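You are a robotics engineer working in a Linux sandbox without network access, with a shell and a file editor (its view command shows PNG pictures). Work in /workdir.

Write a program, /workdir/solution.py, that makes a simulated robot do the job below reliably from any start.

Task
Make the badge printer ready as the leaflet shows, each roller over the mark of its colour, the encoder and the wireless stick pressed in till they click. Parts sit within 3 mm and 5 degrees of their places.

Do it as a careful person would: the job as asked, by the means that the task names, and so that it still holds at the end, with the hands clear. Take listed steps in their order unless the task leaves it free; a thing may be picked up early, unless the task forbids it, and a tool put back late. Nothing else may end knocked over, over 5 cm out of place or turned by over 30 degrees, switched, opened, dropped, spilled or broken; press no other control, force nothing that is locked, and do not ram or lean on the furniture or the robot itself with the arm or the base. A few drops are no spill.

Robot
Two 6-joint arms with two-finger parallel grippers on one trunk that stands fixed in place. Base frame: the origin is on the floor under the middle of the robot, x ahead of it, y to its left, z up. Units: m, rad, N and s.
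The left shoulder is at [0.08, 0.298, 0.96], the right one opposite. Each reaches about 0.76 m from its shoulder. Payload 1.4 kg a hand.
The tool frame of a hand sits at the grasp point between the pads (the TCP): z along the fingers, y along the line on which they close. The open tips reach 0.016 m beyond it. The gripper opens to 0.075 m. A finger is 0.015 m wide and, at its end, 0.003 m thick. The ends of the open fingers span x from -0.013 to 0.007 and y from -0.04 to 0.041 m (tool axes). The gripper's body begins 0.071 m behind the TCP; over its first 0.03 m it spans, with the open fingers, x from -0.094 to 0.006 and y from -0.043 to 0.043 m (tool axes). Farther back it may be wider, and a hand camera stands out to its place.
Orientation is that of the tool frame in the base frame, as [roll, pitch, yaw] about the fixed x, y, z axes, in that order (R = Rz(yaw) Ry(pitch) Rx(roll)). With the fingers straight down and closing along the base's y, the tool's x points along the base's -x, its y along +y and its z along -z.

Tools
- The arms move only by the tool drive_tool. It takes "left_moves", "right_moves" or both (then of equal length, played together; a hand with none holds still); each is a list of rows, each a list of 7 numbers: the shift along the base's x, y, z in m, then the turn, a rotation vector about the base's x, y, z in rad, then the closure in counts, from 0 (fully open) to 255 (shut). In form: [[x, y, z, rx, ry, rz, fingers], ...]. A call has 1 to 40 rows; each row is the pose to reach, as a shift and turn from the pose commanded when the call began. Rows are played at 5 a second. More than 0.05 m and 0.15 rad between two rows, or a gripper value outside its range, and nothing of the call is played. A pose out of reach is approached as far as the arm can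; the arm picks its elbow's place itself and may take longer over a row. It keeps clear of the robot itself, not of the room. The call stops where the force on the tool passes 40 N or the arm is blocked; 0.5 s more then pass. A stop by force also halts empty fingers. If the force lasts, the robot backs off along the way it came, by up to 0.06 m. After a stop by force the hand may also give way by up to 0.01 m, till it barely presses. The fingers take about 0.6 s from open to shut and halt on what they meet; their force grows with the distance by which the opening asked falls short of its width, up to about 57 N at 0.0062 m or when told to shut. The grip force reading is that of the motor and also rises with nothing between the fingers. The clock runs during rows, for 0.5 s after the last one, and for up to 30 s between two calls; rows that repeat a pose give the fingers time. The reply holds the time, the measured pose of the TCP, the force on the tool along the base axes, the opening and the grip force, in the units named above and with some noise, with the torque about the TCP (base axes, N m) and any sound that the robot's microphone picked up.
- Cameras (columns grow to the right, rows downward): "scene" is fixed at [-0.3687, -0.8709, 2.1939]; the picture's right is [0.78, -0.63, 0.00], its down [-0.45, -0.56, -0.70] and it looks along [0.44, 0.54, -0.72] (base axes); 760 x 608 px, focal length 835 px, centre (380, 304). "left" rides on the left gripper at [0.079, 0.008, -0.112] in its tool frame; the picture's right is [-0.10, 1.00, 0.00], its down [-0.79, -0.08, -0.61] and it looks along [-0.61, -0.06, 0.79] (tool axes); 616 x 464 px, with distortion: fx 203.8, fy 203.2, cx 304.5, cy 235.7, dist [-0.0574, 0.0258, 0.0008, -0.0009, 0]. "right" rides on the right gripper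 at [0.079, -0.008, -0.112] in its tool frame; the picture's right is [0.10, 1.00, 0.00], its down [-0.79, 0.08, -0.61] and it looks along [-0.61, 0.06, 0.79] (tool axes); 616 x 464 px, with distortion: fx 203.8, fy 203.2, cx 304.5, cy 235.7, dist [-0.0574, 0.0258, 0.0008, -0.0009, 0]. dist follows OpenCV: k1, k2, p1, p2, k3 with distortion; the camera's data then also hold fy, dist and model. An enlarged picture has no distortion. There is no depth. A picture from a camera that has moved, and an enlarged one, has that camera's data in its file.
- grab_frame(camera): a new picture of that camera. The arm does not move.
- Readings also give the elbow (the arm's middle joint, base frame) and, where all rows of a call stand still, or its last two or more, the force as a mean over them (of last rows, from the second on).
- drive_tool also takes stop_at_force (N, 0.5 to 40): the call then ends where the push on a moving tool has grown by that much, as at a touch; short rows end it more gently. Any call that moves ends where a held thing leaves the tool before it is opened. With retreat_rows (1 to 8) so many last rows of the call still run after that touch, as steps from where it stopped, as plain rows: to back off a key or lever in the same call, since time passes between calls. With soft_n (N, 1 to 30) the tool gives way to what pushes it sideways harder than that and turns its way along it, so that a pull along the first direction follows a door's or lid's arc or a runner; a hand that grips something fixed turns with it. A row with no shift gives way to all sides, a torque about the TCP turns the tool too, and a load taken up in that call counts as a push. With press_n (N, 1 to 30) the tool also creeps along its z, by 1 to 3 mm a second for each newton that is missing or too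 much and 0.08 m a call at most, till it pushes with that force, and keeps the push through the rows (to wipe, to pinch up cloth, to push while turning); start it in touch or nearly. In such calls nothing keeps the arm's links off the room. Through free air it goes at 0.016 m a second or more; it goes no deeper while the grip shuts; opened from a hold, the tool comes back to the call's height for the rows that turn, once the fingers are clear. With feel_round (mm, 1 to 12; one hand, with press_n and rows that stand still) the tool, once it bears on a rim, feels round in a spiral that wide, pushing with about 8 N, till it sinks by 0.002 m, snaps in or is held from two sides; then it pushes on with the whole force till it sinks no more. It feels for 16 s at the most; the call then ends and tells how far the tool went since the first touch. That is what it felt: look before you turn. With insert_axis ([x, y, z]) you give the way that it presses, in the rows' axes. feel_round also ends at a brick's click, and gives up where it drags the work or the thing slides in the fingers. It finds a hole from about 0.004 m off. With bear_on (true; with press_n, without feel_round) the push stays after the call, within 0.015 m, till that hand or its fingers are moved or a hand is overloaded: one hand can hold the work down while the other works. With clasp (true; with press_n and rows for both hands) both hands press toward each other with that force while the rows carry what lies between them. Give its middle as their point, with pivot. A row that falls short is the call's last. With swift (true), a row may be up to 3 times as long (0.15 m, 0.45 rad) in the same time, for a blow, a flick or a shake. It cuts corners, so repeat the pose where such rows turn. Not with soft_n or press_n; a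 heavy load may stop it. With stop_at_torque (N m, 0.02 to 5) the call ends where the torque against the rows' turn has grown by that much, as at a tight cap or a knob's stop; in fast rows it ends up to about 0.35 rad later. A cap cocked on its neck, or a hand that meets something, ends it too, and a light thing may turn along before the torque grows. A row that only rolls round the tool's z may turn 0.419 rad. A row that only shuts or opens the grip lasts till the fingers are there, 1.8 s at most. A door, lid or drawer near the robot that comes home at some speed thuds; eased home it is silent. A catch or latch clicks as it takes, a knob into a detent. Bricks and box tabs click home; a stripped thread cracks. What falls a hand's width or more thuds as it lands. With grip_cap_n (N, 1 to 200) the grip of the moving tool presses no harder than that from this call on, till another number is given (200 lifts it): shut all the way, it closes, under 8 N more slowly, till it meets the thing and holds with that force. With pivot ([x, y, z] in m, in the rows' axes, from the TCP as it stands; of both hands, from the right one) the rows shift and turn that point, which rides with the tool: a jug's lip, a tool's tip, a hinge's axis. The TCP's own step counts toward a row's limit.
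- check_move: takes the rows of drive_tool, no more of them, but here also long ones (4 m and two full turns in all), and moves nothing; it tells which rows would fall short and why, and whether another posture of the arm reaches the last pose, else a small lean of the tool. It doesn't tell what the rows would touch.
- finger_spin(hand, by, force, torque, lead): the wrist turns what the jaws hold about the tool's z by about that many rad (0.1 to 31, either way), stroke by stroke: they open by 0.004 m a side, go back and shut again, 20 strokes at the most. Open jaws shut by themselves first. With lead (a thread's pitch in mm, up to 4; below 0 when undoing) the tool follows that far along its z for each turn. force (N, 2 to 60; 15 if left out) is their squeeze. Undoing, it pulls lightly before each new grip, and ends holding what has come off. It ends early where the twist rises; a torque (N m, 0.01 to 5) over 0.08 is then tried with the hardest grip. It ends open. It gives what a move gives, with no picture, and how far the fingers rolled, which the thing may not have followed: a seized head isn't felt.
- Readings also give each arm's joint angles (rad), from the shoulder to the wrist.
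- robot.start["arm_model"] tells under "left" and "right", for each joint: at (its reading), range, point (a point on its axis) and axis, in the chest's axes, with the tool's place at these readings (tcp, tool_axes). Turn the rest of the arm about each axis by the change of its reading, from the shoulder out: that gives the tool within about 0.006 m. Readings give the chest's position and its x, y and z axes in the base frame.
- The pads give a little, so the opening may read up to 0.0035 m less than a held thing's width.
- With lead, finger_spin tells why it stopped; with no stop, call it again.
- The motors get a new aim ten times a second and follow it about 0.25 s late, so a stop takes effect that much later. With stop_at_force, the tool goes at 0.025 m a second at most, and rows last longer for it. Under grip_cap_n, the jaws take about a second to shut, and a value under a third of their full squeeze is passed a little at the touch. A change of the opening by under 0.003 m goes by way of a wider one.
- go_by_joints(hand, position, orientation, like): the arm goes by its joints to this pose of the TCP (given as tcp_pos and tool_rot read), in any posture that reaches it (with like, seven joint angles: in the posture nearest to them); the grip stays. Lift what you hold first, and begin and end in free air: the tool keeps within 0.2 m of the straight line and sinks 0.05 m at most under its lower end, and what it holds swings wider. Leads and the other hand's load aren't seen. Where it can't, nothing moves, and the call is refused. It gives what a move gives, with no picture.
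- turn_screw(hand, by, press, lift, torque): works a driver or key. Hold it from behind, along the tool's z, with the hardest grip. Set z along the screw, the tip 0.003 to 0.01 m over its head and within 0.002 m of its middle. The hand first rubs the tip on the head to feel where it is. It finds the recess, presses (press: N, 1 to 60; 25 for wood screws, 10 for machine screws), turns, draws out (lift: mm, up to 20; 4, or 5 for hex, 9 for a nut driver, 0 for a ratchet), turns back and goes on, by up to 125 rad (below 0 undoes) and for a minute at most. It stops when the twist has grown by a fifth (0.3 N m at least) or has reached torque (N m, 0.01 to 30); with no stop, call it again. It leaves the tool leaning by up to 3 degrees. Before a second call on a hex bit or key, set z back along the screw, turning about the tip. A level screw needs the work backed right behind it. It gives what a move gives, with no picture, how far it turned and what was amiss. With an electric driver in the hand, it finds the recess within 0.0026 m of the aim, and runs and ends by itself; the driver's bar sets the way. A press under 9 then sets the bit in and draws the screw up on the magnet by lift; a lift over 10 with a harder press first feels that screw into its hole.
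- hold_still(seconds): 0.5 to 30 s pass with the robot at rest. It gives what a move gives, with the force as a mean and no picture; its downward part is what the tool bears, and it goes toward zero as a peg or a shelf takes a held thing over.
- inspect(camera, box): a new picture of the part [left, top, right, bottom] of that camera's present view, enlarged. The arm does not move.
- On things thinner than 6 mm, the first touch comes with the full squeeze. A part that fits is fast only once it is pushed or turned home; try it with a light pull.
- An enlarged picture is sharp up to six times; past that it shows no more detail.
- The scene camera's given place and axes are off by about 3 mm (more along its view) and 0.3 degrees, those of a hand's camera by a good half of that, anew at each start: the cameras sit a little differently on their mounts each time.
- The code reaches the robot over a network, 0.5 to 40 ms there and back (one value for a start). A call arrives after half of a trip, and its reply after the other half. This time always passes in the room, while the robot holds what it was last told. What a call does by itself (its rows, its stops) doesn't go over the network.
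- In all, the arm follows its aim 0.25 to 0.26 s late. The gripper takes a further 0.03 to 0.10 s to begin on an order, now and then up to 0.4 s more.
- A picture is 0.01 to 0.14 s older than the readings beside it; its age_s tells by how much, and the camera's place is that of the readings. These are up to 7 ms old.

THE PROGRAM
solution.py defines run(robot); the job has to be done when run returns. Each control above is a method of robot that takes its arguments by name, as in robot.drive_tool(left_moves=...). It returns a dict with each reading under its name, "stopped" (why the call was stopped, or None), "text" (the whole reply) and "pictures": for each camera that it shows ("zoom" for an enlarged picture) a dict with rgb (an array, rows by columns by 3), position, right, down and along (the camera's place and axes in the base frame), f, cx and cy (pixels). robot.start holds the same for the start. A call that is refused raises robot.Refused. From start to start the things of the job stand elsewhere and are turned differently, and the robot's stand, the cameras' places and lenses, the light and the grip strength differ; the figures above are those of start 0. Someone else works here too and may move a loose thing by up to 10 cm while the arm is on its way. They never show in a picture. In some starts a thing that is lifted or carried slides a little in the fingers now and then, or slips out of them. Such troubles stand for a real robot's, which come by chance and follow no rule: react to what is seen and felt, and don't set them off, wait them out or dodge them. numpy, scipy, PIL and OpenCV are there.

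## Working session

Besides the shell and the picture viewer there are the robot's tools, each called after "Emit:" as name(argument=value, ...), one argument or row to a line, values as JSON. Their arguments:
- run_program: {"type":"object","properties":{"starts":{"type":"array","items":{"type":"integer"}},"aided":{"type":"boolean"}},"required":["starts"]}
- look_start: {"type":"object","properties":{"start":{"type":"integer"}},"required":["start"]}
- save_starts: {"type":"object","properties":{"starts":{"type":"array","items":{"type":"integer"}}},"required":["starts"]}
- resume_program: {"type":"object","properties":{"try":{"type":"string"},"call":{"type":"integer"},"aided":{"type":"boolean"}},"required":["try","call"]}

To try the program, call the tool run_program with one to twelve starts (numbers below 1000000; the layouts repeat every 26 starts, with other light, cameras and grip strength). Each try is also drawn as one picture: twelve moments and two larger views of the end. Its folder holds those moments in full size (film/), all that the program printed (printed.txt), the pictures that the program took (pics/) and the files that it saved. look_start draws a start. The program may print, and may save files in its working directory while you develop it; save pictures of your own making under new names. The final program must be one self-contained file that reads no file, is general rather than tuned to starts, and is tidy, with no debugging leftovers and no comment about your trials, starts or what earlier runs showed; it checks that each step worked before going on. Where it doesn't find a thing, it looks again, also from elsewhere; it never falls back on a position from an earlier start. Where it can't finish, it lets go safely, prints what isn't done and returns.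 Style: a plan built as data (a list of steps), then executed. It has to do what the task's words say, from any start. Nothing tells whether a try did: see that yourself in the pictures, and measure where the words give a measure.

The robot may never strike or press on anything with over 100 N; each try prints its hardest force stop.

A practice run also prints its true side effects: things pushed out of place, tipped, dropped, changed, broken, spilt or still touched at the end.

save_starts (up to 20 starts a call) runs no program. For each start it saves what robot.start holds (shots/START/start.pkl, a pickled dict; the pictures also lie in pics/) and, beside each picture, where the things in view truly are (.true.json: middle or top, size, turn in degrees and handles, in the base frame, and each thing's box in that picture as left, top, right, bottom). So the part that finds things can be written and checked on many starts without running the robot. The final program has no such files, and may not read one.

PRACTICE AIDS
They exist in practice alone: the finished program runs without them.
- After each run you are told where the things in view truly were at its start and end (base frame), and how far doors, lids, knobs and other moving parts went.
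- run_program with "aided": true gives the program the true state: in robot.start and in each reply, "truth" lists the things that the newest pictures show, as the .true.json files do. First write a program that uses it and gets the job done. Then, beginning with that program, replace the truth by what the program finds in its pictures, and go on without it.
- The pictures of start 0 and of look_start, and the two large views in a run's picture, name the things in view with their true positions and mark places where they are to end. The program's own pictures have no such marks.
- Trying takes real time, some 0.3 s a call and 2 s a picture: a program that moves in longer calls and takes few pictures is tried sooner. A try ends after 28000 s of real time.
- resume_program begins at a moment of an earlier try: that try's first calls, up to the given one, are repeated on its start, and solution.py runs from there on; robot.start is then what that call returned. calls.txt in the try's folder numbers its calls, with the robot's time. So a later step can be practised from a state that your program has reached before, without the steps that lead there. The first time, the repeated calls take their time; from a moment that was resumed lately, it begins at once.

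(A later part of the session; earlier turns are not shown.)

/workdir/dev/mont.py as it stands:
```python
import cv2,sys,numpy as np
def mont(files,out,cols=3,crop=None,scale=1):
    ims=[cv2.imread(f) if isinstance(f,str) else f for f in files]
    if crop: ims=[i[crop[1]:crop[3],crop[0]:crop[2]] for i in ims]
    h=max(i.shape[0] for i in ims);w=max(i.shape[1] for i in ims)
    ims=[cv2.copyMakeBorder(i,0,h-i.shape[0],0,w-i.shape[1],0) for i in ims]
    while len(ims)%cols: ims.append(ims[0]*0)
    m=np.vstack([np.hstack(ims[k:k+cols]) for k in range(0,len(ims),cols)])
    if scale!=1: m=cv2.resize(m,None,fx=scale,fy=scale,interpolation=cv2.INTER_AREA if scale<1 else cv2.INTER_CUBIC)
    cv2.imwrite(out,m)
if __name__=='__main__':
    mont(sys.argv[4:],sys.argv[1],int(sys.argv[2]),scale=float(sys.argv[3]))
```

```bash
cd /workdir/dev; cat src/a_geom.py src/b_arm.py
```

```text
from functools import lru_cache

import cv2
import numpy as np
from numpy.linalg import inv, norm

MM = 1e-3
DEG = np.pi / 180
UP = np.array([0.0, 0.0, 1.0])


# ---------------------------------------------------------------- rigid motions

def turn(vector):
    """Rotation matrix of a rotation vector."""
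    return cv2.Rodrigues(np.asarray(vector, float))[0]


def unturn(rotation):
    """Rotation vector of a rotation matrix."""
    m = rotation[:3, :3]
    axis = 0.5 * np.array([m[2, 1] - m[1, 2], m[0, 2] - m[2, 0], m[1, 0] - m[0, 1]])
    sine, cosine = norm(axis), 0.5 * (np.trace(m) - 1)
    if cosine < -0.99:
        return cv2.Rodrigues(np.ascontiguousarray(m))[0].ravel()
    return axis * (np.arctan2(sine, cosine) / sine if sine > 1e-12 else 1.0)


def frame(place=(0, 0, 0), rotation=None):
    pose = np.eye(4)
    pose[:3, 3] = place
    if rotation is not None:
        pose[:3, :3] = rotation
    return pose


def flat(x, y, z, yaw=0.0):
    """Pose of something that stands level."""
    return frame((x, y, z), turn((0, 0, yaw)))


def nudge(step):
    """Pose of a six-vector: a shift, then a rotation vector."""
    return frame(step[:3], turn(step[3:]))


def offset(a, b):
    """The six-vector that leads from pose a to pose b, in the axes of a."""
    d = inv(a) @ b
    return np.r_[d[:3, 3], unturn(d)]


def adjoint(pose):
    """Carries six-vectors from the axes of a pose to those of its parent."""
    r, (x, y, z) = pose[:3, :3], pose[:3, 3]
    a = np.zeros((6, 6))
    a[:3, :3] = a[3:, 3:] = r
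    a[:3, 3:] = np.array([[0, -z, y], [z, 0, -x], [-y, x, 0]]) @ r
    return a


def carry(pose, points):
    return np.asarray(points) @ pose[:3, :3].T + pose[:3, 3]


def shifted(pose, shift):
    return frame(pose[:3, 3] + shift, pose[:3, :3])


def heading(pose):
    return np.arctan2(pose[1, 0], pose[0, 0])


def unit(v):
    return v / np.maximum(norm(v, axis=-1, keepdims=True), 1e-12)


def spread(mm, degrees):
    """Covariance of a six-vector from standard deviations."""
    return np.diag(np.r_[np.ones(3) * mm * MM, np.ones(3) * degrees * DEG] ** 2)


# ---------------------------------------------------------------- shapes

# Colours relative to the table top; None where the colour is not known.
PAINTS = {
    "table": (1.0, 1.0, 1.0), "deck": (0.34, 0.34, 0.37), "black": (0.2, 0.2, 0.21),
    "grey": (0.62, 0.64, 0.7), "slate": (0.38, 0.42, 0.48), "beige": (1.2, 1.18, 1.13),
    "white": (1.3, 1.3, 1.3), "teal": (0.24, 0.8, 0.85), "red": (1.08, 0.3, 0.27),
    "blue": (0.3, 0.68, 1.28), "yellow": (1.35, 1.12, 0.3), "gold": (1.0, 0.78, 0.25),
    "orange": (1.3, 0.65, 0.15), "wood": (0.98, 0.72, 0.48), "purple": (0.8, 0.27, 0.65),
    "cyan": (0.2, 0.85, 1.15), "pink": (1.0, 0.2, 0.55), "olive": (0.62, 0.7, 0.56),
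    "steel": None,
}
PAINT_NAMES = list(PAINTS)
PAINT_RGB = np.array([c or (np.nan,) * 3 for c in PAINTS.values()])


class Solid:
    """A convex outline (mm) drawn out along one of the axes; it may taper to a second outline."""

    def __init__(self, outline, axis, span, paint, fillet=0.0, smooth=False, taper=None):
        count = len(outline)
        across = [k for k in range(3) if k != axis]
        low, high = np.zeros((2, count, 3))
        low[:, across], high[:, across] = outline, outline if taper is None else taper
        low[:, axis], high[:, axis] = min(span), max(span)
        low, high = low * MM, high * MM
        walls = unit(np.cross(np.roll(low, -1, 0) - low, high - low))
        walls *= np.sign(np.sum(walls * (low - low.mean(0)), 1))[:, None]
        cap = np.tile(np.eye(3)[axis], (count, 1))
        self.corners = np.r_[low, high]
        self.normals = np.r_[walls, -cap[:1], cap[:1]]
        self.levels = np.sum(self.normals * np.r_[low, low[:1], high[:1]], 1)
        self.paint, self.fillet = PAINT_NAMES.index(paint), fillet * MM
        none = np.zeros((count, 1))
        self.edges = np.r_[np.c_[low, high, walls, np.roll(walls, 1, 0), none + smooth],
                           np.c_[low, np.roll(low, -1, 0), walls, -cap, none],
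                           np.c_[high, np.roll(high, -1, 0), walls, cap, none]]


def span(extent):
    return (-extent, extent) if np.isscalar(extent) else extent


def box(x, y, z, paint, **more):
    """A box; each extent is a half width or a pair of bounds."""
    (x0, x1), (y0, y1) = span(x), span(y)
    return Solid([(x0, y0), (x1, y0), (x1, y1), (x0, y1)], 2, span(z), paint, **more)


def rod(axis, centre, radius, extent, paint, sides=20):
    angles = (np.arange(sides) + 0.5) * 2 * np.pi / sides
    outline = np.c_[np.cos(angles), np.sin(angles)] * radius * 1.006 + centre
    return Solid(outline, axis, span(extent), paint, smooth=True)


def both(extent):
    return [extent, (-extent[1], -extent[0])]


def lip(inner, width, z, bevel, side, centre=0.0):
    """Outline of a wall that is bevelled on its inner side."""
    points = [(inner, z[0]), (inner + width, z[0]), (inner + width, z[1]),
              (inner + bevel[0], z[1]), (inner, z[1] - bevel[1])]
    return [(centre + side * u, v) for u, v in points]


def rim(x, y, half_x, half_y, width, z, bevel, paint):
    """Four bevelled walls round an opening."""
    along_x = (x - half_x - width, x + half_x + width)
    along_y = (y - half_y - width, y + half_y + width)
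    return ([Solid(lip(half_x, width, z, bevel, s, x), 1, along_y, paint) for s in (1, -1)]
            + [Solid(lip(half_y, width, z, bevel, s, y), 0, along_x, paint) for s in (1, -1)])


class Shape:
    """A rigid union of convex solids."""

    def __init__(self, solids):
        self.solids = solids
        self.normals = np.concatenate([s.normals for s in solids]).astype(np.float32)
        self.levels = np.concatenate([s.levels for s in solids]).astype(np.float32)
        sizes = [len(s.levels) for s in solids]
        self.first = np.cumsum([0] + sizes[:-1])
        self.owner = np.repeat(np.arange(len(solids)), sizes)
        self.paints = np.array([s.paint for s in solids])
        self.corners = np.concatenate([s.corners for s in solids])
        self.low, self.high = self.corners.min(0), self.corners.max(0)
        self.middle = (self.low + self.high) / 2
        self.radius = norm(self.high - self.low) / 2
        pieces = []
        for solid in solids:
            for edge in solid.edges:
                a, b = edge[:3], edge[3:6]
                length = norm(b - a)
                if length < 0.4 * MM + 2 * solid.fillet:
                    continue
                trim = solid.fillet / length
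                cuts = np.linspace(trim, 1 - trim, int(length / 0.02) + 2)[:, None]
                ends = a + cuts * (b - a)
                pieces += [np.r_[p, q, edge[6:], solid.fillet] for p, q in zip(ends, ends[1:])]
        self.edges = np.array(pieces)

    def cast(self, eye, rays):
        """Distance, face normal and paint where unit rays from the eye first meet the shape."""
        distance = np.full(len(rays), np.inf)
        normal, paint = np.zeros((len(rays), 3)), np.zeros(len(rays), int)
        towards = self.middle - eye
        near = np.flatnonzero(towards @ towards - (rays @ towards) ** 2 < self.radius ** 2)
        if len(near):
            slope = self.normals @ rays[near].T.astype(np.float32)
            slope[np.abs(slope) < 1e-9] = 1e-9
            reach = (self.levels - self.normals @ eye).astype(np.float32)[:, None] / slope
            entries = np.where(slope < 0, reach, -np.inf)
            enter = np.maximum.reduceat(entries, self.first)
            leave = np.minimum.reduceat(np.where(slope > 0, reach, np.inf), self.first)
            enter[(enter > leave) | (enter < 0)] = np.inf
            solid, nearest = enter.argmin(0), enter.min(0)
            face = np.where(self.owner[:, None] == solid, entries, -np.inf).argmax(0)
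            distance[near], normal[near], paint[near] = nearest, self.normals[face], self.paints[solid]
        return distance, normal, paint

    def gap(self, points):
        """Lower bound of the distance of points from the shape; negative inside."""
        heights = self.normals @ points.T.astype(np.float32) - self.levels[:, None]
        return np.maximum.reduceat(heights, self.first).min(0)


def cast(scene, eye, rays):
    """Like Shape.cast for a list of (shape, pose); a ray that meets nothing shows the table."""
    distance = np.full(len(rays), np.inf)
    normal, paint = np.tile(UP, (len(rays), 1)), np.zeros(len(rays), int)
    for shape, pose in scene:
        r = pose[:3, :3]
        d, n, p = shape.cast((eye - pose[:3, 3]) @ r, rays @ r)
        nearer = d < distance
        distance[nearer], normal[nearer], paint[nearer] = d[nearer], n[nearer] @ r.T, p[nearer]
    return distance, normal, paint


# ---------------------------------------------------------------- the arms

SIDES = {"left": 1, "right": -1}
SHOULDER = np.array([0.06, 0.3, 0.96])
SHOULDER_OFFSET, UPPER_ARM, FOREARM, WRIST = 0.02, 0.264, 0.2523, 0.074
TOOL_OFFSET = np.array([0.044, 0.0, 0.1664])
# Joint angles are counted from the arm that stands straight up, about these axes.
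JOINT_AXES = (2, 1, 1, 1, 0, 2)
JOINT_LOW = np.array([-2.58, -1.536, 0.0, -1.295, -1.536, -2.059])
JOINT_HIGH = np.array([2.58, 2.059, 2.814, 1.776, 1.536, 2.059])
FULL_GAP = 0.075
PAD = np.array([0.5, 0.0, 10.5]) * MM


def spin(axis, angles):
    """Poses turned by some angles about one of the axes."""
    i, j = (axis + 1) % 3, (axis + 2) % 3
    poses = np.tile(np.eye(4), np.shape(angles) + (1, 1))
    poses[..., i, i] = poses[..., j, j] = np.cos(angles)
    poses[..., j, i], poses[..., i, j] = np.sin(angles), -np.sin(angles)
    return poses


def links(side, joints):
    """The frames behind each of the six joints, and that of the tool."""
    steps = (SHOULDER * (1, side, 1), (SHOULDER_OFFSET, 0, 0), (0, 0, UPPER_ARM),
             (0, 0, FOREARM), (0, 0, WRIST), (0, 0, 0))
    pose, frames = np.eye(4), []
    for k, (step, axis) in enumerate(zip(steps, JOINT_AXES)):
        pose = pose @ frame(step) @ spin(axis, joints[..., k])
        frames.append(pose)
    return frames + [pose @ frame(TOOL_OFFSET)]


def twists(frames):
    """The six-vectors by which the joints move the hand, in the axes of the room."""
    return np.array([adjoint(pose)[:, 3 + axis] for pose, axis in zip(frames, JOINT_AXES)]).T


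def postures(side, poses):
    """Joint angles for tool poses; out of reach, the elbow is straight."""
    r, place = poses[..., :3, :3], poses[..., :3, 3]
    wrist = place - r @ TOOL_OFFSET - SHOULDER * (1, side, 1)
    swing = np.arctan2(wrist[..., 1], wrist[..., 0])
    outward = np.stack([np.cos(swing), np.sin(swing), 0 * swing], -1)
    across = np.cross(UP, outward)
    lean = np.sum(r[..., 2] * across, -1)
    link = unit(r[..., 2] - lean[..., None] * across)
    hub = wrist - WRIST * link
    out, height = np.sum(hub * outward, -1) - SHOULDER_OFFSET, hub[..., 2]
    cosine = (out ** 2 + height ** 2 - UPPER_ARM ** 2 - FOREARM ** 2) / (2 * UPPER_ARM * FOREARM)
    bend = np.arccos(np.clip(cosine, -1, 1))
    lift = np.arctan2(out, height) - np.arctan2(FOREARM * np.sin(bend), UPPER_ARM + FOREARM * np.cos(bend))
    pitch = np.arctan2(np.sum(link * outward, -1), link[..., 2]) % (2 * np.pi)
    x0 = np.cross(across, link)
    roll = np.arctan2(np.sum(r[..., 0] * np.cross(r[..., 2], x0), -1), np.sum(r[..., 0] * x0, -1))
    return np.stack([swing, lift, bend, pitch - lift - bend, -np.arcsin(np.clip(lean, -1, 1)), roll], -1)


def strain(joints):
    """The cost of postures near a joint's end or at full stretch; infinite where too near."""
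    room = np.minimum(joints - JOINT_LOW, JOINT_HIGH - joints) / DEG
    least, easy = np.array([5, 5, 14, 5, 5, 5]), np.array([15, 15, 42, 15, 15, 15])
    cost = np.sum(np.clip((easy - room) / (easy - least), 0, None) ** 2, -1)
    return np.where(np.all(room > least, -1), cost, np.inf)


def hand_rotation(yaw, tilt):
    """The tool's axes, with the camera looking toward yaw and the fingers leaning that way by tilt."""
    return turn((0, 0, yaw)) @ turn((0, -tilt, 0)) @ np.diag([-1.0, 1.0, -1.0])


def from_angles(angles):
    roll, pitch, yaw = angles
    return turn((0, 0, yaw)) @ turn((0, pitch, 0)) @ turn((roll, 0, 0))


def to_angles(r):
    return [float(np.arctan2(r[2, 1], r[2, 2])), float(-np.arcsin(np.clip(r[2, 0], -1, 1))),
            float(np.arctan2(r[1, 0], r[0, 0]))]


# Cuts through a shut finger, from the root to the tip: z, the bounds in x, the bounds in y (mm).
FINGER = np.array([(-62, -94, 6, 4, 25), (-51, -56, 5.6, 4, 25.2), (-10.5, -29.4, 6.5, 0.9, 7.3), (16, -5.1, 6, 0, 2.9)])
HAND_BODY = Shape([box((-96, 8), 62, (-88, -50), "black"), rod(2, (-44, 0), 30, (-200, -88), "black", 8)])


@lru_cache(maxsize=None)
def fingers(gap_mm):
    """The outer parts of both fingers at an opening."""
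    def cut(row, side):
        _, x0, x1, y0, y1 = row
        return [(x, side * (y + gap_mm / 2)) for x, y in ((x0, y0), (x1, y0), (x1, y1), (x0, y1))]
    shape = Shape([Solid(cut(a, side), 2, (a[0], b[0]), "black", taper=cut(b, side))
                   for a, b in zip(FINGER[1:], FINGER[2:]) for side in (1, -1)])
    heights = shape.edges[:, [2, 5]]
    shape.edges = shape.edges[(np.ptp(heights, axis=1) > 0.1 * MM) | (heights[:, 0] > 0.015)]
    return shape


@lru_cache(maxsize=None)
def hand_balls(gap_mm):
    """Balls that outline the hand: place in the tool's axes, radius, and the room each should have."""
    balls = []
    for z in (16, 12, 8, 3, -3, -10.5, -19, -28, -39, -51, -57):
        x0, x1, *faces = (np.interp(z, FINGER[:, 0], FINGER[:, k]) for k in range(1, 5))
        for x in np.linspace(x0, x1, 3 + (z < 5) + (z < -15)):
            balls += [(x, side * (y + gap_mm / 2), z, 0, 2.5 + 0.05 * (16 - z)) for y in faces for side in (1, -1)]
    half = max(43, 25 + gap_mm / 2)
    balls += [(x, y, z, 0, 8) for x in np.linspace(-96, 8, 5) for y in np.linspace(-half, half, 5) for z in (-62, -88)]
    balls += [(x, 0, -121, 7, 8) for x in (10, 35, 60)] + [(86, y, -121, 16, 9) for y in (-9, 9)]
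    balls += [(-44, 0, -105, 32, 10), (-44, 0, -135, 32, 10), (-44, 0, -166, 42, 12)]
    return np.array(balls) * MM
```

```bash
cd /workdir/dev; cat src/c_vision.py src/d_things.py
```

```text
# ---------------------------------------------------------------- fitting shapes to pictures

class View:
    """A picture without distortion, and the pose of its camera."""

    def __init__(self, picture, pose=None):
        self.rgb = picture["rgb"]
        self.f = picture["f"]
        self.centre = np.array([picture["cx"], picture["cy"]]) - 0.5
        self.size = np.array(self.rgb.shape[1::-1])
        self.pose = camera_pose(picture) if pose is None else pose
        self.soft = cv2.GaussianBlur(self.rgb.astype(np.float32), (0, 0), 0.6)

    def project(self, points):
        """Pixels and depths of points."""
        local = (points - self.pose[:3, 3]) @ self.pose[:3, :3]
        depth = local[..., 2]
        return self.f * local[..., :2] / np.maximum(depth, 1e-4)[..., None] + self.centre, depth

    def rays(self, pixels):
        return unit(np.c_[(pixels - self.centre) / self.f, np.ones(len(pixels))]) @ self.pose[:3, :3].T

    def holds(self, pixels, margin=0):
        return np.all((pixels > margin) & (pixels < self.size - 1 - margin), -1)

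    def sample(self, pixels):
        grid = pixels.reshape(len(pixels), -1, 2).astype(np.float32)
        colours = cv2.remap(self.soft, grid, None, cv2.INTER_LINEAR, borderMode=cv2.BORDER_REPLICATE)
        return colours.reshape(pixels.shape[:-1] + (3,))


def camera_pose(picture):
    u, _, v = np.linalg.svd(np.array([picture["right"], picture["down"], picture["along"]]).T)
    return frame(picture["position"], u @ v)


class Strokes:
    """The short pieces of a shape's edges that a view should show."""

    def __init__(self, view, shape, pose, others=(), length=14.0, most=700):
        self.view = view
        eye = view.pose[:3, 3]
        e = shape.edges
        a, b = carry(pose, e[:, :3]), carry(pose, e[:, 3:6])
        n1, n2 = e[:, 6:9] @ pose[:3, :3].T, e[:, 9:12] @ pose[:3, :3].T
        facing1, facing2 = np.sum(n1 * (eye - a), 1) > 0, np.sum(n2 * (eye - a), 1) > 0
        contour = facing1 != facing2
        (pa, da), (pb, db) = view.project(a), view.project(b)
        keep = contour | (facing1 & facing2 & (e[:, 12] == 0) & (e[:, 13] < 0.7 * MM))
        keep &= (np.minimum(da, db) > 0.02) & (view.holds(pa) | view.holds(pb))
        keep &= norm(pb - pa, axis=1) > 1.5
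        keep = np.flatnonzero(keep)
        pixels = norm(pb - pa, axis=1)[keep]
        length = max(length, pixels.sum() / (2 * most))
        counts = np.maximum(np.round(pixels / length), 1).astype(int)
        index = np.repeat(keep, counts)
        parts = np.repeat(counts, counts)
        share = (np.arange(len(index)) - np.repeat(np.cumsum(counts) - counts, counts) + 0.5) / parts
        points = a[index] + share[:, None] * (b - a)[index]
        tangent = unit((pb - pa)[index])
        normal = np.c_[-tangent[:, 1], tangent[:, 0]]
        at = view.project(points)[0]
        rays = view.rays(np.r_[at, at + 0.4 * normal, at - 0.4 * normal])
        distance, face, paint = (x.reshape((3, len(at)) + x.shape[1:])
                                 for x in cast([(shape, pose), *others], eye, rays))
        own = norm(points - eye, axis=1)
        slack = 0.3 * MM + 4 * own / view.f
        seam = (paint[1] == paint[2]) & (np.sum(face[1] * face[2], 1) > 0.93)
        seam &= np.abs(np.minimum(distance[1], 9) - np.minimum(distance[2], 9)) < slack
        shown = (distance[0] > own - 0.3 * MM) & ~seam & view.holds(at, 3)

        sides = n1[index] + n2[index]
        outward = unit(np.cross((b - a)[index], points - eye))
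        outward *= np.sign(np.sum(outward * sides, 1))[:, None]
        rounding = np.where(contour[index, None], outward - sides, unit(sides) - sides)
        points = points + rounding * (e[index, 13] * (e[index, 12] == 0))[:, None]
        shade = 0.55 + 0.45 * np.clip(face[..., 2], 0, 1)
        colour = PAINT_RGB[paint] * shade[..., None]
        step = np.nan_to_num((colour[1] - colour[2]) / (colour[1] + colour[2]).mean(1, keepdims=True))

        self.points, self.tangent, self.normal = points[shown], tangent[shown], normal[shown]
        self.step = step[shown]
        self.length = (norm(pb - pa, axis=1)[index] / parts)[shown]
        self.weight = np.clip(self.length / length, 0.2, 1.0)
        self.piece = index[shown]
        self.at, depth = view.project(self.points)
        # How each stroke moves in the picture for a nudge of the shape in its own axes.
        rows = np.zeros((len(depth), 2, 3))
        rows[:, 0, 0] = rows[:, 1, 1] = view.f
        rows[:, :, 2] = view.centre - self.at
        rows = rows / depth[:, None, None] @ view.pose[:3, :3].T @ pose[:3, :3]
        local = carry(inv(pose), self.points)
        self.flow = np.concatenate([rows, np.cross(local[:, None], rows)], 2)
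        self.slopes = np.einsum("nk,nkj->nj", self.normal, self.flow)

    def edges(self, reach, keep=5):
        """Offsets and strengths (0 to 1) of the best edges across each stroke."""
        if not len(self.at):
            return np.zeros((2, 0, keep))
        across = np.arange(-reach - 2, reach + 3)
        along = np.linspace(-0.42, 0.42, 7) * self.length[:, None]
        grid = (self.at[:, None, None] + across[None, :, None, None] * self.normal[:, None, None]
                + along[:, None, :, None] * self.tangent[:, None, None])
        profile = self.view.sample(grid).mean(2)
        change = profile[:, 2:] - profile[:, :-2]
        size = norm(change, axis=2) + 1e-6
        left, middle, right = size[:, :-2], size[:, 1:-1], size[:, 2:]
        peak = (middle > left) & (middle >= right)
        place = across[2:-2] + 0.5 * (left - right) / np.minimum(left - 2 * middle + right, -1e-6)
        contrast = middle / (profile[:, 2:-2].mean(2) + 25)
        agreement = np.einsum("nkc,nc->nk", change[:, 1:-1], unit(self.step)) / middle
        trust = np.clip(norm(self.step, axis=1) / 0.5, 0, 0.92)[:, None]
        strength = peak * contrast ** 2 / (contrast ** 2 + 0.07 ** 2)
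        strength *= 1 - trust + trust * np.clip((agreement - 0.1) / 0.65, 0, 1)
        best = np.argsort(-strength, 1)[:, :keep]
        return np.take_along_axis(np.where(peak, place, 0), best, 1), np.take_along_axis(strength, best, 1)


class Fit:
    """A fitted pose, what the pictures tell about it, and the share of edges that were seen."""

    def __init__(self, pose, information=None, quality=0.0, count=0.0):
        self.pose, self.quality, self.count = pose, quality, count
        self.information = np.zeros((6, 6)) if information is None else information


def settle(steps, slopes, weight, places, strengths, mean, precision, widths):
    """Improves several guesses of a nudge at once, pulling strokes onto the nearest edges."""
    for width in widths:
        miss = places - (steps @ slopes.T)[:, :, None]
        likely = strengths * np.exp(-0.5 * (miss / width) ** 2)
        total = likely.sum(2) + 0.12
        pull = weight / total / max(width, 0.8) ** 2
        share = likely.sum(2) * pull
        information = np.einsum("hn,ni,nj->hij", share, slopes, slopes, optimize=True)
        push = ((likely * places).sum(2) * pull) @ slopes + 4 * precision @ mean
        steps = np.linalg.solve(information + 4 * precision, push[..., None])[..., 0]
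    away = steps - mean
    score = np.log(total / 0.12) @ weight - 2 * np.einsum("hi,ij,hj->h", away, precision, away)
    return steps, score, information, np.minimum(likely.sum(2), 1)


def align(views, shape, prior, covariance, others=(), start=None, rounds=3, guesses=1500):
    """Fits a shape to the edges in some views, from a prior pose with its covariance."""
    random = np.random.default_rng(0)
    covariance = covariance + spread(0.01, 0.002)
    precision = inv(covariance)
    root = np.linalg.cholesky(covariance)
    fit = Fit(prior if start is None else start)
    for left in range(rounds - 1, -1, -1):
        strokes = [Strokes(view, shape, fit.pose, others) for view in views]
        slopes = np.concatenate([s.slopes for s in strokes])
        weight = np.concatenate([s.weight for s in strokes])
        if len(slopes) < 6:
            return Fit(fit.pose)
        scale = (0.12, 0.4, 1.0)[min(left, 2)]
        scatter = scale * np.percentile(norm(slopes @ root, axis=1), 75)
        reach = int(np.clip(3 * scatter + 3, 4, 45))
        places, strengths = np.concatenate([s.edges(reach, 4 + reach // 8) for s in strokes], 1)
        steps = np.zeros((1, 6))
        width = np.clip(scatter / 3, 1.2, 5.0)
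        if left and scatter > 1.0:
            bins = np.arange(-reach, reach + 1)
            table = (strengths[:, None] * np.exp(-0.5 * ((places[:, None] - bins[:, None]) / width) ** 2)).max(2)
            tried = random.normal(size=(guesses, 6)) @ root.T * scale
            cells = np.clip(np.round(tried @ slopes.T).astype(int) + reach, 0, 2 * reach)
            order = np.argsort(-table[np.arange(len(slopes)), cells] @ weight)
            steps = np.r_[steps, tried[order[:15]]]
        widths = np.r_[np.geomspace(width, 0.8, 6), 0.8]
        steps, score, information, seen = settle(
            steps, slopes, weight, places, strengths, offset(fit.pose, prior), precision, widths)
        best = score.argmax()
        fit = Fit(fit.pose @ nudge(steps[best]), information[best] / 4,
                  seen[best] @ weight / weight.sum(), seen[best] @ weight)
    return fit


# ---------------------------------------------------------------- the things of the job
# All measures in mm. The printer's x points away from its front, its y to the catcher's end.
# A part has the printer's axes when it is in place; its origin is the middle of its bottom.

TABLE = 0.74
DECK = 62
HOPPER_Y, CATCHER_Y, ROLLER_Y, SOCKET_X = -131, 130, 26, -48


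def tray(half_x, half_y, height, wall, floor, paint):
    return ([box(half_x, half_y, (0, floor), paint)]
            + [box(x, half_y, (0, height), paint) for x in both((half_x - wall, half_x))]
            + [box(half_x, y, (0, height), paint) for y in both((half_y - wall, half_y))])


def bearings(half_y, notch_y, foot, floor, top, paint):
    """Two walls, each with two bevelled notches for the rollers' axles."""
    a, b, bevel = notch_y - 3.5, notch_y + 3.5, top - 4.1
    middle = [(-a, foot), (a, foot), (a, bevel), (a - 2.9, top), (2.9 - a, top), (-a, bevel)]
    end = np.array([(b, foot), (half_y, foot), (half_y, top), (b + 2.9, top), (b, bevel)])
    return [solid for x in both((30.5, 37.1)) for solid in
            [Solid(outline, 0, x, paint) for outline in (middle, end, end * (-1, 1))]
            + [box(x, y, (foot, floor), paint) for y in both((a, b))]]


def printer_solids():
    solids = [box(66, 188, (5.6, 56.7), "beige", fillet=6), box(62, 184, (56.7, DECK), "deck", fillet=1.5)]
    solids += [box(26, y, (DECK, DECK + 0.2), paint) for y, paint in zip(both((20, 32)), ("red", "blue"))]
    solids += rim(0, 0, 43.7, 73.6, 2.7, (DECK, DECK + 6.1), (1.5, 3), "black")
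    solids += rim(0, 0, 15.3, 9.3, 2.1, (DECK, DECK + 7), (1.2, 2), "grey")
    solids += rim(0, HOPPER_Y, 30.5, 47, 3.2, (DECK, DECK + 9), (2, 4), "grey")
    solids += rim(0, CATCHER_Y, 30.5, 48.5, 3.1, (DECK, DECK + 7), (2, 4), "teal")
    solids += rim(SOCKET_X, CATCHER_Y, 2.6, 6.4, 3, (DECK, DECK + 9), (1, 1), "steel")
    solids += bearings(46, ROLLER_Y, DECK, DECK + 10, DECK + 23, "grey")
    lips = (DECK, DECK + 38)
    for side, y in zip((1, -1), both((56, 68.7))):
        solids += [box(29.4, y, (DECK, DECK + 27), "grey"), Solid(lip(65.4, 3.3, lips, (2.2, 5), side), 0, span(32.7), "grey")]
        solids += [Solid(lip(29.4, 3.3, lips, (2.2, 5), s), 1, y, "grey") for s in (1, -1)]
    solids += [box((-66.2, -66), (-60, 140), (16.8, 46.3), "black"), box((-66.35, -66), (-24, 29), (22.5, 41), "olive")]
    return solids + [box((-66.2, -66), (-93.9 - 9 * k, -90.1 - 9 * k), (19.7, 43.7), "black") for k in range(8)]


def roller_solids(radius, paint):
    return [rod(0, (0, 0), radius, 28, paint), rod(0, (0, 0), 3, 38, "steel", 8)]


def cassette_solids():
    ribbon = [((-9.5, 9.5), "cyan")] + [(y, "yellow") for y in both((9.5, 28.5))] + [(y, "pink") for y in both((28.5, 36))]
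    return (tray(29, 65, 28, 2.5, 1.5, "black") + [box(25.2, y, (1.5, 2), paint) for y, paint in ribbon]
            + [rod(0, (y, 15), 12, 26.5, "purple") for y in (48, -48)])


def hopper_solids():
    return ([box(30, 46.4, (0, 3), "slate")] + [box(30, y, (0, 52), "slate") for y in both((44.4, 46.4))]
            + [box(x, y, (0, 52), "slate") for x in both((28, 30)) for y in both((15.3, 46.4))])


def holds(axis, width, xs, ys, zs, cost=0.0, banks=(0,)):
    """Places where the pads may meet a part, closing along its x (0) or y (1); the first cost least."""
    return [(np.array([x, y, z]) * MM, axis, width * MM, bank * DEG,
             cost + 0.15 * (xs.index(x) + ys.index(y) + zs.index(z)) + abs(bank) / 6)
            for x in xs for y in ys for z in zs for bank in banks]


class Thing:
    """Something in the room: its shape and, once it has been seen, its pose and the doubt about that."""

    def __init__(self, name, solids):
        self.name, self.shape = name, Shape(solids)
        self.block = Shape([box(*zip(self.shape.low / MM, self.shape.high / MM), "table")])
        self.pose, self.doubt = None, np.zeros((6, 6))


class Part(Thing):
    """A thing to be fitted. It meets its guides at some heights over its seat, and may be let go at others."""

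    def __init__(self, name, solids, seat, guides, grips, drops=(0,)):
        super().__init__(name, solids)
        self.seat = frame(np.array(seat) * MM)
        self.guides, self.drops = np.array(guides) * MM, np.array(drops) * MM
        self.holds = grips


def make_parts():
    banks = (0, 4, -4, 8, -8, 12, -12)
    return [
        Part("feed roller", roller_solids(11, "red"), (0, ROLLER_Y, DECK + 13), (13,),
             holds(1, 22, (0, 8, -8), (0,), (0, 2))),
        Part("cleaning roller", roller_solids(8, "blue"), (0, -ROLLER_Y, DECK + 13), (13,),
             holds(1, 16, (0, 8, -8), (0,), (0, 2))),
        Part("encoder", [box(15, 9, (0, 20), "yellow")], (0, 0, DECK), (7,),
             holds(1, 18, (0,), (0,), (17, 19)) + holds(0, 30, (0,), (0,), (17, 19))),
        Part("ribbon cassette", cassette_solids(), (0, 0, DECK + 27), (11,),
             holds(0, 58, (0,), (0, 20, -20, 38, -38), (17,))
             + holds(1, 29, (0, 12, -12), (50.5, -50.5), (17,), cost=1.0), drops=(0, 3)),
        Part("hood", [box(43, 73, (0, 62), "teal"), box(7, 28, (59, 80), "black", fillet=3)], (0, 0, DECK), (38, 6),
             holds(1, 56, (0,), (0,), (72,)) + holds(0, 14, (0,), (0, 12, -12), (72,))),
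        Part("hopper", hopper_solids(), (0, HOPPER_Y, DECK), (9,),
             holds(0, 60, (0,), (31, -31), (38,), cost=0.3)
             + holds(1, 2, (0, 15, -15), (45.4, -45.4), (40,), cost=0.5)),
        Part("card stack", [box(27, 43, (0, 20), "white")], (0, HOPPER_Y, DECK + 3), (49,),
             holds(0, 54, (0,), (0, 5, -5, 10, -10, 28, -28), (15.5,), banks=banks), drops=(19, 24, 30, 36, 42)),
        Part("card weight", [box(26, 41, (0, 8), "gold"), box(5, 14, (6, 20), "gold", fillet=1.5)],
             (0, HOPPER_Y, DECK + 23), (29,),
             holds(1, 28, (0,), (0,), (17.5,)) + holds(0, 10, (0,), (0,), (17.5,)), drops=(0, 6, 12)),
        Part("hopper lid", [box(27.5, 43.9, (0, 6), "teal"), box(30, 46.4, (6, 8.5), "teal"),
                            box(5, 18, (6.5, 23), "black", fillet=2)], (0, HOPPER_Y, DECK + 46), (6,),
             holds(1, 36, (0,), (0,), (18,)) + holds(0, 10, (0,), (0,), (18,))),
        Part("catcher", tray(30, 48, 28, 2.6, 2.5, "beige"), (0, CATCHER_Y, DECK), (7,),
             holds(0, 60, (0,), (0, 18, -18, 34, -34), (19,))
             + holds(1, 2.6, (0, 15, -15), (46.7, -46.7), (19,), cost=0.5)
             + holds(0, 2.6, (28.7, -28.7), (0, 18, -18, 32, -32), (19,), cost=0.5)),
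        Part("wireless stick", [box(4.5, 9, (9, 38), "orange", fillet=1), box(2.25, 6, (0, 9), "steel")],
             (SOCKET_X, CATCHER_Y, DECK), (9,),
             holds(1, 18, (0,), (0,), (28, 33)) + holds(0, 9, (0,), (0,), (28, 33))),
    ]


def make_fixtures():
    return [
        Thing("printer", printer_solids()),
        Thing("leaflet", [Solid([(-96, 0), (-92, 0), (60, 263), (56, 265)], 1, span(210), "white")]),
        Thing("roller rest", [box(42, 46, (0, 4), "wood")] + bearings(44, 24, 4, 14, 24, "wood")),
        Thing("stick stand", [box(16.5, 14.3, (0, 10), "wood")] + rim(0, 0, 2.6, 6.4, 5.1, (10, 18.5), (2, 2), "wood")),
    ]
```

```bash
cd /workdir/dev; cat src/f_plan.py sim.py lib.py
```

```text
# ---------------------------------------------------------------- choosing grasps

HALF_TURN = spin(2, np.pi)
LIFT = 0.035
TIGHT = 0.3


def room(points, radii, wanted, obstacles):
    """For each set of balls, the least share of its wanted room that a ball has (at most 1)."""
    share = np.minimum((points[..., 2] - TABLE - radii) / wanted, 1.0)
    radii, wanted = np.broadcast_to(radii, share.shape), np.broadcast_to(wanted, share.shape)
    for shape, pose in obstacles:
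        local = carry(inv(pose), points)
        near = np.all(np.abs(local - shape.middle) < (shape.high - shape.low) / 2 + (radii + wanted)[..., None], -1)
        if near.any():
            share[near] = np.minimum(share[near], (shape.gap(local[near]) - radii[near]) / wanted[near])
    return share.min(-1)


def hand_room(tools, gap, obstacles):
    balls = hand_balls(round(gap / MM))
    points = balls[:, :3] @ tools[:, :3, :3].transpose(0, 2, 1) + tools[:, None, :3, 3]
    return room(points, balls[:, 3], balls[:, 4], obstacles)


def crowding(share):
    return np.where(share > TIGHT, 4 * (1 - share) ** 2, np.inf)


class Grasps:
    """All the ways to hold a part: the tool's pose in the part's axes, the width held and a cost."""

    def __init__(self, part):
        tilts = spin(1, -np.arange(-180, 180, 5) * DEG) @ np.diag([-1.0, 1, -1, 1]) @ frame(-PAD)
        tools, widths, costs = [], [], []
        for point, axis, width, bank, cost in part.holds:
            for yaw in (0, np.pi):
                tools.append(frame(point) @ spin(2, yaw + (1 - axis) * np.pi / 2) @ spin(0, bank) @ tilts)
                widths += [width] * len(tilts)
                costs += [cost] * len(tilts)
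        self.part = part
        self.tools, self.widths, self.costs = np.concatenate(tools), np.array(widths), np.array(costs)
        self.outside = np.zeros(len(costs))
        for width in set(widths):
            same = self.widths == width
            body = hand_balls(round(width / MM))
            body = body[body[:, 2] < -0.055]
            points = body[:, :3] @ self.tools[same, :3, :3].transpose(0, 2, 1) + self.tools[same, None, :3, 3]
            self.outside[same] = crowding(room(points + UP, body[:, 3], body[:, 4], [(part.shape, frame(UP))]))
        self.costs = self.costs + self.outside

    def ease(self, arm, poses, lift, chosen):
        """The cost of the arm's postures for some grasps of the part at some poses, and of lifting it."""
        tools = poses[..., None, :, :] @ self.tools[chosen]
        cost = np.maximum(strain(arm.joints_for(tools)), strain(arm.joints_for(frame(UP * lift) @ tools)))
        steep = -tools[..., 2, 2]
        camera_low = np.clip(-tools[..., 2, 0], 0, None)
        return np.where(steep > 0.25, cost + 1.5 * (1 - steep) + 2 * np.clip(camera_low - 0.5, 0, None), np.inf)

    def rate(self, arm, pose, lift, obstacles, spares, chosen=None):
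        """The cost of each grasp with the part at a pose, and how much wider the fingers can open there."""
        chosen = np.isfinite(self.costs) if chosen is None else chosen
        cost, spare = np.full(len(self.costs), np.inf), np.zeros(len(self.costs))
        cost[chosen] = self.ease(arm, pose, lift, chosen)
        for width in set(self.widths):
            some = np.flatnonzero(np.isfinite(cost) & (self.widths == width))
            if len(some):
                tools = pose @ self.tools[some]
                tried = np.array([crowding(hand_room(tools, min(width + s, FULL_GAP), obstacles)) + 0.1 * k
                                  for k, s in enumerate(spares)])
                cost[some] += tried.min(0)
                spare[some] = np.array(spares)[tried.argmin(0)]
        return cost, spare


class Move:
    """One carrying of a part: by which arm and grasp, and to which pose."""

    def __init__(self, arm, grasps, index, pick_spare, goal, drop, place_spare, seated):
        self.arm, self.part = arm, grasps.part
        self.grasp, self.width = grasps.tools[index], grasps.widths[index]
        self.pick_gap = min(self.width + pick_spare, FULL_GAP)
        self.place_gap = min(self.width + place_spare, FULL_GAP)
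        self.goal, self.drop, self.seated = goal, drop, seated


PICK_SPARES, PLACE_SPARES = (0.016, 0.011, 0.007), (0.009, 0.005)


def free_spots(part, ground, obstacles):
    """Poses on the table, among the things known to stand on it, where a part can be set down."""
    hull = cv2.convexHull(ground.astype(np.float32))
    reach = norm(part.shape.high[:2])
    places = [(x, y) for x in np.arange(ground[:, 0].min(), ground[:, 0].max(), 0.025)
              for y in np.arange(ground[:, 1].min(), ground[:, 1].max(), 0.025)
              if cv2.pointPolygonTest(hull, (x, y), True) > 0.6 * reach]
    poses = np.array([flat(x, y, TABLE - part.shape.low[2], yaw) for x, y in places for yaw in np.arange(0, 360, 22.5) * DEG])
    low, high = part.shape.low, part.shape.high
    outline = np.array([(x, y, low[2] + 0.002) for x in np.linspace(low[0], high[0], 5) for y in np.linspace(low[1], high[1], 7)])
    points = outline @ poses[:, :3, :3].transpose(0, 2, 1) + poses[:, None, :3, 3] + UP
    return poses[room(points, 0.0, 0.018, [(shape, frame(UP) @ pose) for shape, pose in obstacles]) >= 1]


def plan_move(part, seat, arms, others, ground):
    """The best move toward the seat: straight there, or to a spot on the table for a new grasp."""
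    grasps = Grasps(part)
    obstacles = [(thing.shape, thing.pose) for thing in others]
    picks, ends, best = [], [], (np.inf, None)
    for arm in arms:
        pick, pick_spare = grasps.rate(arm, part.pose, LIFT, obstacles + [(part.shape, part.pose)], PICK_SPARES)
        pick += grasps.costs
        end = np.full(len(pick), np.inf)
        for goal in (seat, seat @ HALF_TURN):
            for rank, drop in enumerate(part.drops):
                lift = part.guides.max() + 0.012 - drop
                place, spare = grasps.rate(arm, shifted(goal, UP * drop), lift, obstacles, PLACE_SPARES)
                place += 0.3 * rank
                end = np.minimum(end, place)
                k = np.argmin(pick + place)
                if pick[k] + place[k] < best[0]:
                    best = pick[k] + place[k], Move(arm, grasps, k, pick_spare[k], goal, drop, spare[k], True)
        picks.append((arm, pick, pick_spare))
        ends.append((arm, end + grasps.costs))
    detour = 1.5
    least = detour + min(p.min() for _, p, _ in picks) + min(e.min() for _, e in ends)
    if least >= best[0]:
        return best
    spots = free_spots(part, ground, [(thing.block, thing.pose) for thing in others])

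    def shortlist(cost):
        order = np.argsort(cost)[:150]
        return order[np.isfinite(cost[order])]

    def through(options):
        return np.min([(grasps.ease(arm, spots, LIFT, shortlist(cost)) + cost[shortlist(cost)]).min(1, initial=np.inf)
                       for arm, cost, *_ in options], 0)

    hopes = detour + through(picks) + through(ends) + 0.5 * norm(spots[:, :3, 3] - part.pose[:3, 3], axis=1)
    for n in np.argsort(hopes)[:40]:
        if hopes[n] >= best[0]:
            break
        around = obstacles + [(part.shape, spots[n])]
        onward = min(np.min(grasps.rate(arm, spots[n], LIFT, around, PICK_SPARES, shortlist(end))[0] + end) for arm, end in ends)
        for arm, pick, pick_spare in picks:
            place, spare = grasps.rate(arm, spots[n], LIFT, obstacles, PLACE_SPARES, shortlist(pick))
            k = np.argmin(pick + place)
            total = detour + pick[k] + place[k] + onward + 0.5 * norm(spots[n, :3, 3] - part.pose[:3, 3])
            if total < best[0]:
                best = total, Move(arm, grasps, k, pick_spare[k], spots[n], 0.0, spare[k], False)
    return best
from lib import *
LAY={int(k):v for k,v in json.load(open('layouts.json')).items()}
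LAY[4].update({'badge printer':dict(centre=[0.58,0.13,.79],yaw=-90),'stick stand':dict(LAY[4]['wireless stick'])})
LAY[8].update({'badge printer':dict(centre=[0.53,0.18,.79],yaw=-90)})
NAMES={'feed roller':'feed roller','cleaning roller':'cleaning roller','encoder':'card encoder','ribbon cassette':'ribbon cassette','hood':'printer hood','hopper':'card hopper','card stack':'blank card stack','card weight':'card weight','hopper lid':'hopper lid','catcher':'card catcher','wireless stick':'wireless stick','printer':'badge printer','roller rest':'roller rest','stick stand':'stick stand'}
class FakeArm:
    def __init__(s,n): s.name=n; s.side=SIDES[n]
    def joints_for(s,p): return postures(s.side,p)
def world(s):
    L=LAY[s%26]; parts=make_parts(); fix=make_fixtures()
    for t in parts+fix:
        if t.name=='leaflet': t.pose=fix[0].pose@flat(0.2 if s!=11 else 0.24,0.02,0); continue
        e=L[NAMES[t.name]]; c=e['centre']
        t.pose=flat(c[0],c[1],{'feed roller':.757,'cleaning roller':.757,'wireless stick':.75}.get(t.name,.74),(e['yaw']+90)*DEG)
    return parts,fix
def descr(m,pose):
    T=pose@m.grasp; q=postures(m.arm.side,T)
    return 't%d/b%d'%(np.arccos(-T[2,2])/DEG+.5,q[2]/DEG)
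if __name__=='__main__':
  arms=[FakeArm(n) for n in SIDES]
  for s in [int(a) for a in sys.argv[1:]] or range(20):
    parts,fix=world(s); things=parts+fix; t0=time.time()
    ground=np.concatenate([carry(t.pose,t.block.corners)[:,:2] for t in things]); out=[]
    for p in parts:
        seat=fix[0].pose@p.seat; o=p.name.split()[-1][:4]+':'
        for leg in range(3):
            c,m=plan_move(p,seat,arms,[t for t in things if t is not p],ground)
            if m is None: o+='FAIL'; break
            o+='%s%.1f w%d %s>%s'%(m.arm.name[0].upper(),c,m.width/MM+.5,descr(m,p.pose),descr(m,shifted(m.goal,UP*m.drop)))+(' d%d'%(m.drop/MM+.5) if m.drop else '')+(' bank%d'%round(np.arcsin(m.grasp[2,1])/DEG) if abs(m.grasp[2,1])>.01 else '')
            p.pose=m.goal
            if m.seated: break
            o+=' + '
        if m is None or c>2.0 or leg: out.append(o)
        p.pose=seat
    print(s,fix[0].pose[:2,3],'%.0fs'%(time.time()-t0),' | '.join(out),flush=True)
import glob,json,pickle,os,sys,time
_d=os.path.dirname(os.path.abspath(__file__))
for _f in sorted(glob.glob(_d+'/src/*.py')): exec(compile(open(_f).read(),_f,'exec'))
from mont import mont
np.set_printoptions(precision=2,suppress=True,linewidth=170)
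def loadpic(path):
    p=json.load(open(path[:-4]+'.json')); p['rgb']=cv2.imread(path)[...,::-1].copy(); return p
def draw(view,items,others=(),k=1,gain=1.0,col=None):
    im=np.clip(view.rgb[...,::-1]*gain,0,255).astype(np.uint8)
    im=cv2.resize(im,None,fx=k,fy=k,interpolation=cv2.INTER_CUBIC)
    for i,(sh,T) in enumerate(items):
        s=Strokes(view,sh,T,[x for j,x in enumerate(items) if j!=i]+list(others))
        for a,t,l in zip(s.at,s.tangent,s.length):
            p=((a-t*l*.25+.5)*k-.5)*16;q=((a+t*l*.25+.5)*k-.5)*16
            cv2.line(im,tuple(int(x) for x in p),tuple(int(x) for x in q),col or [(0,255,0),(255,0,255),(0,255,255),(255,255,0)][i%4],1,cv2.LINE_AA,4)
    return im
```

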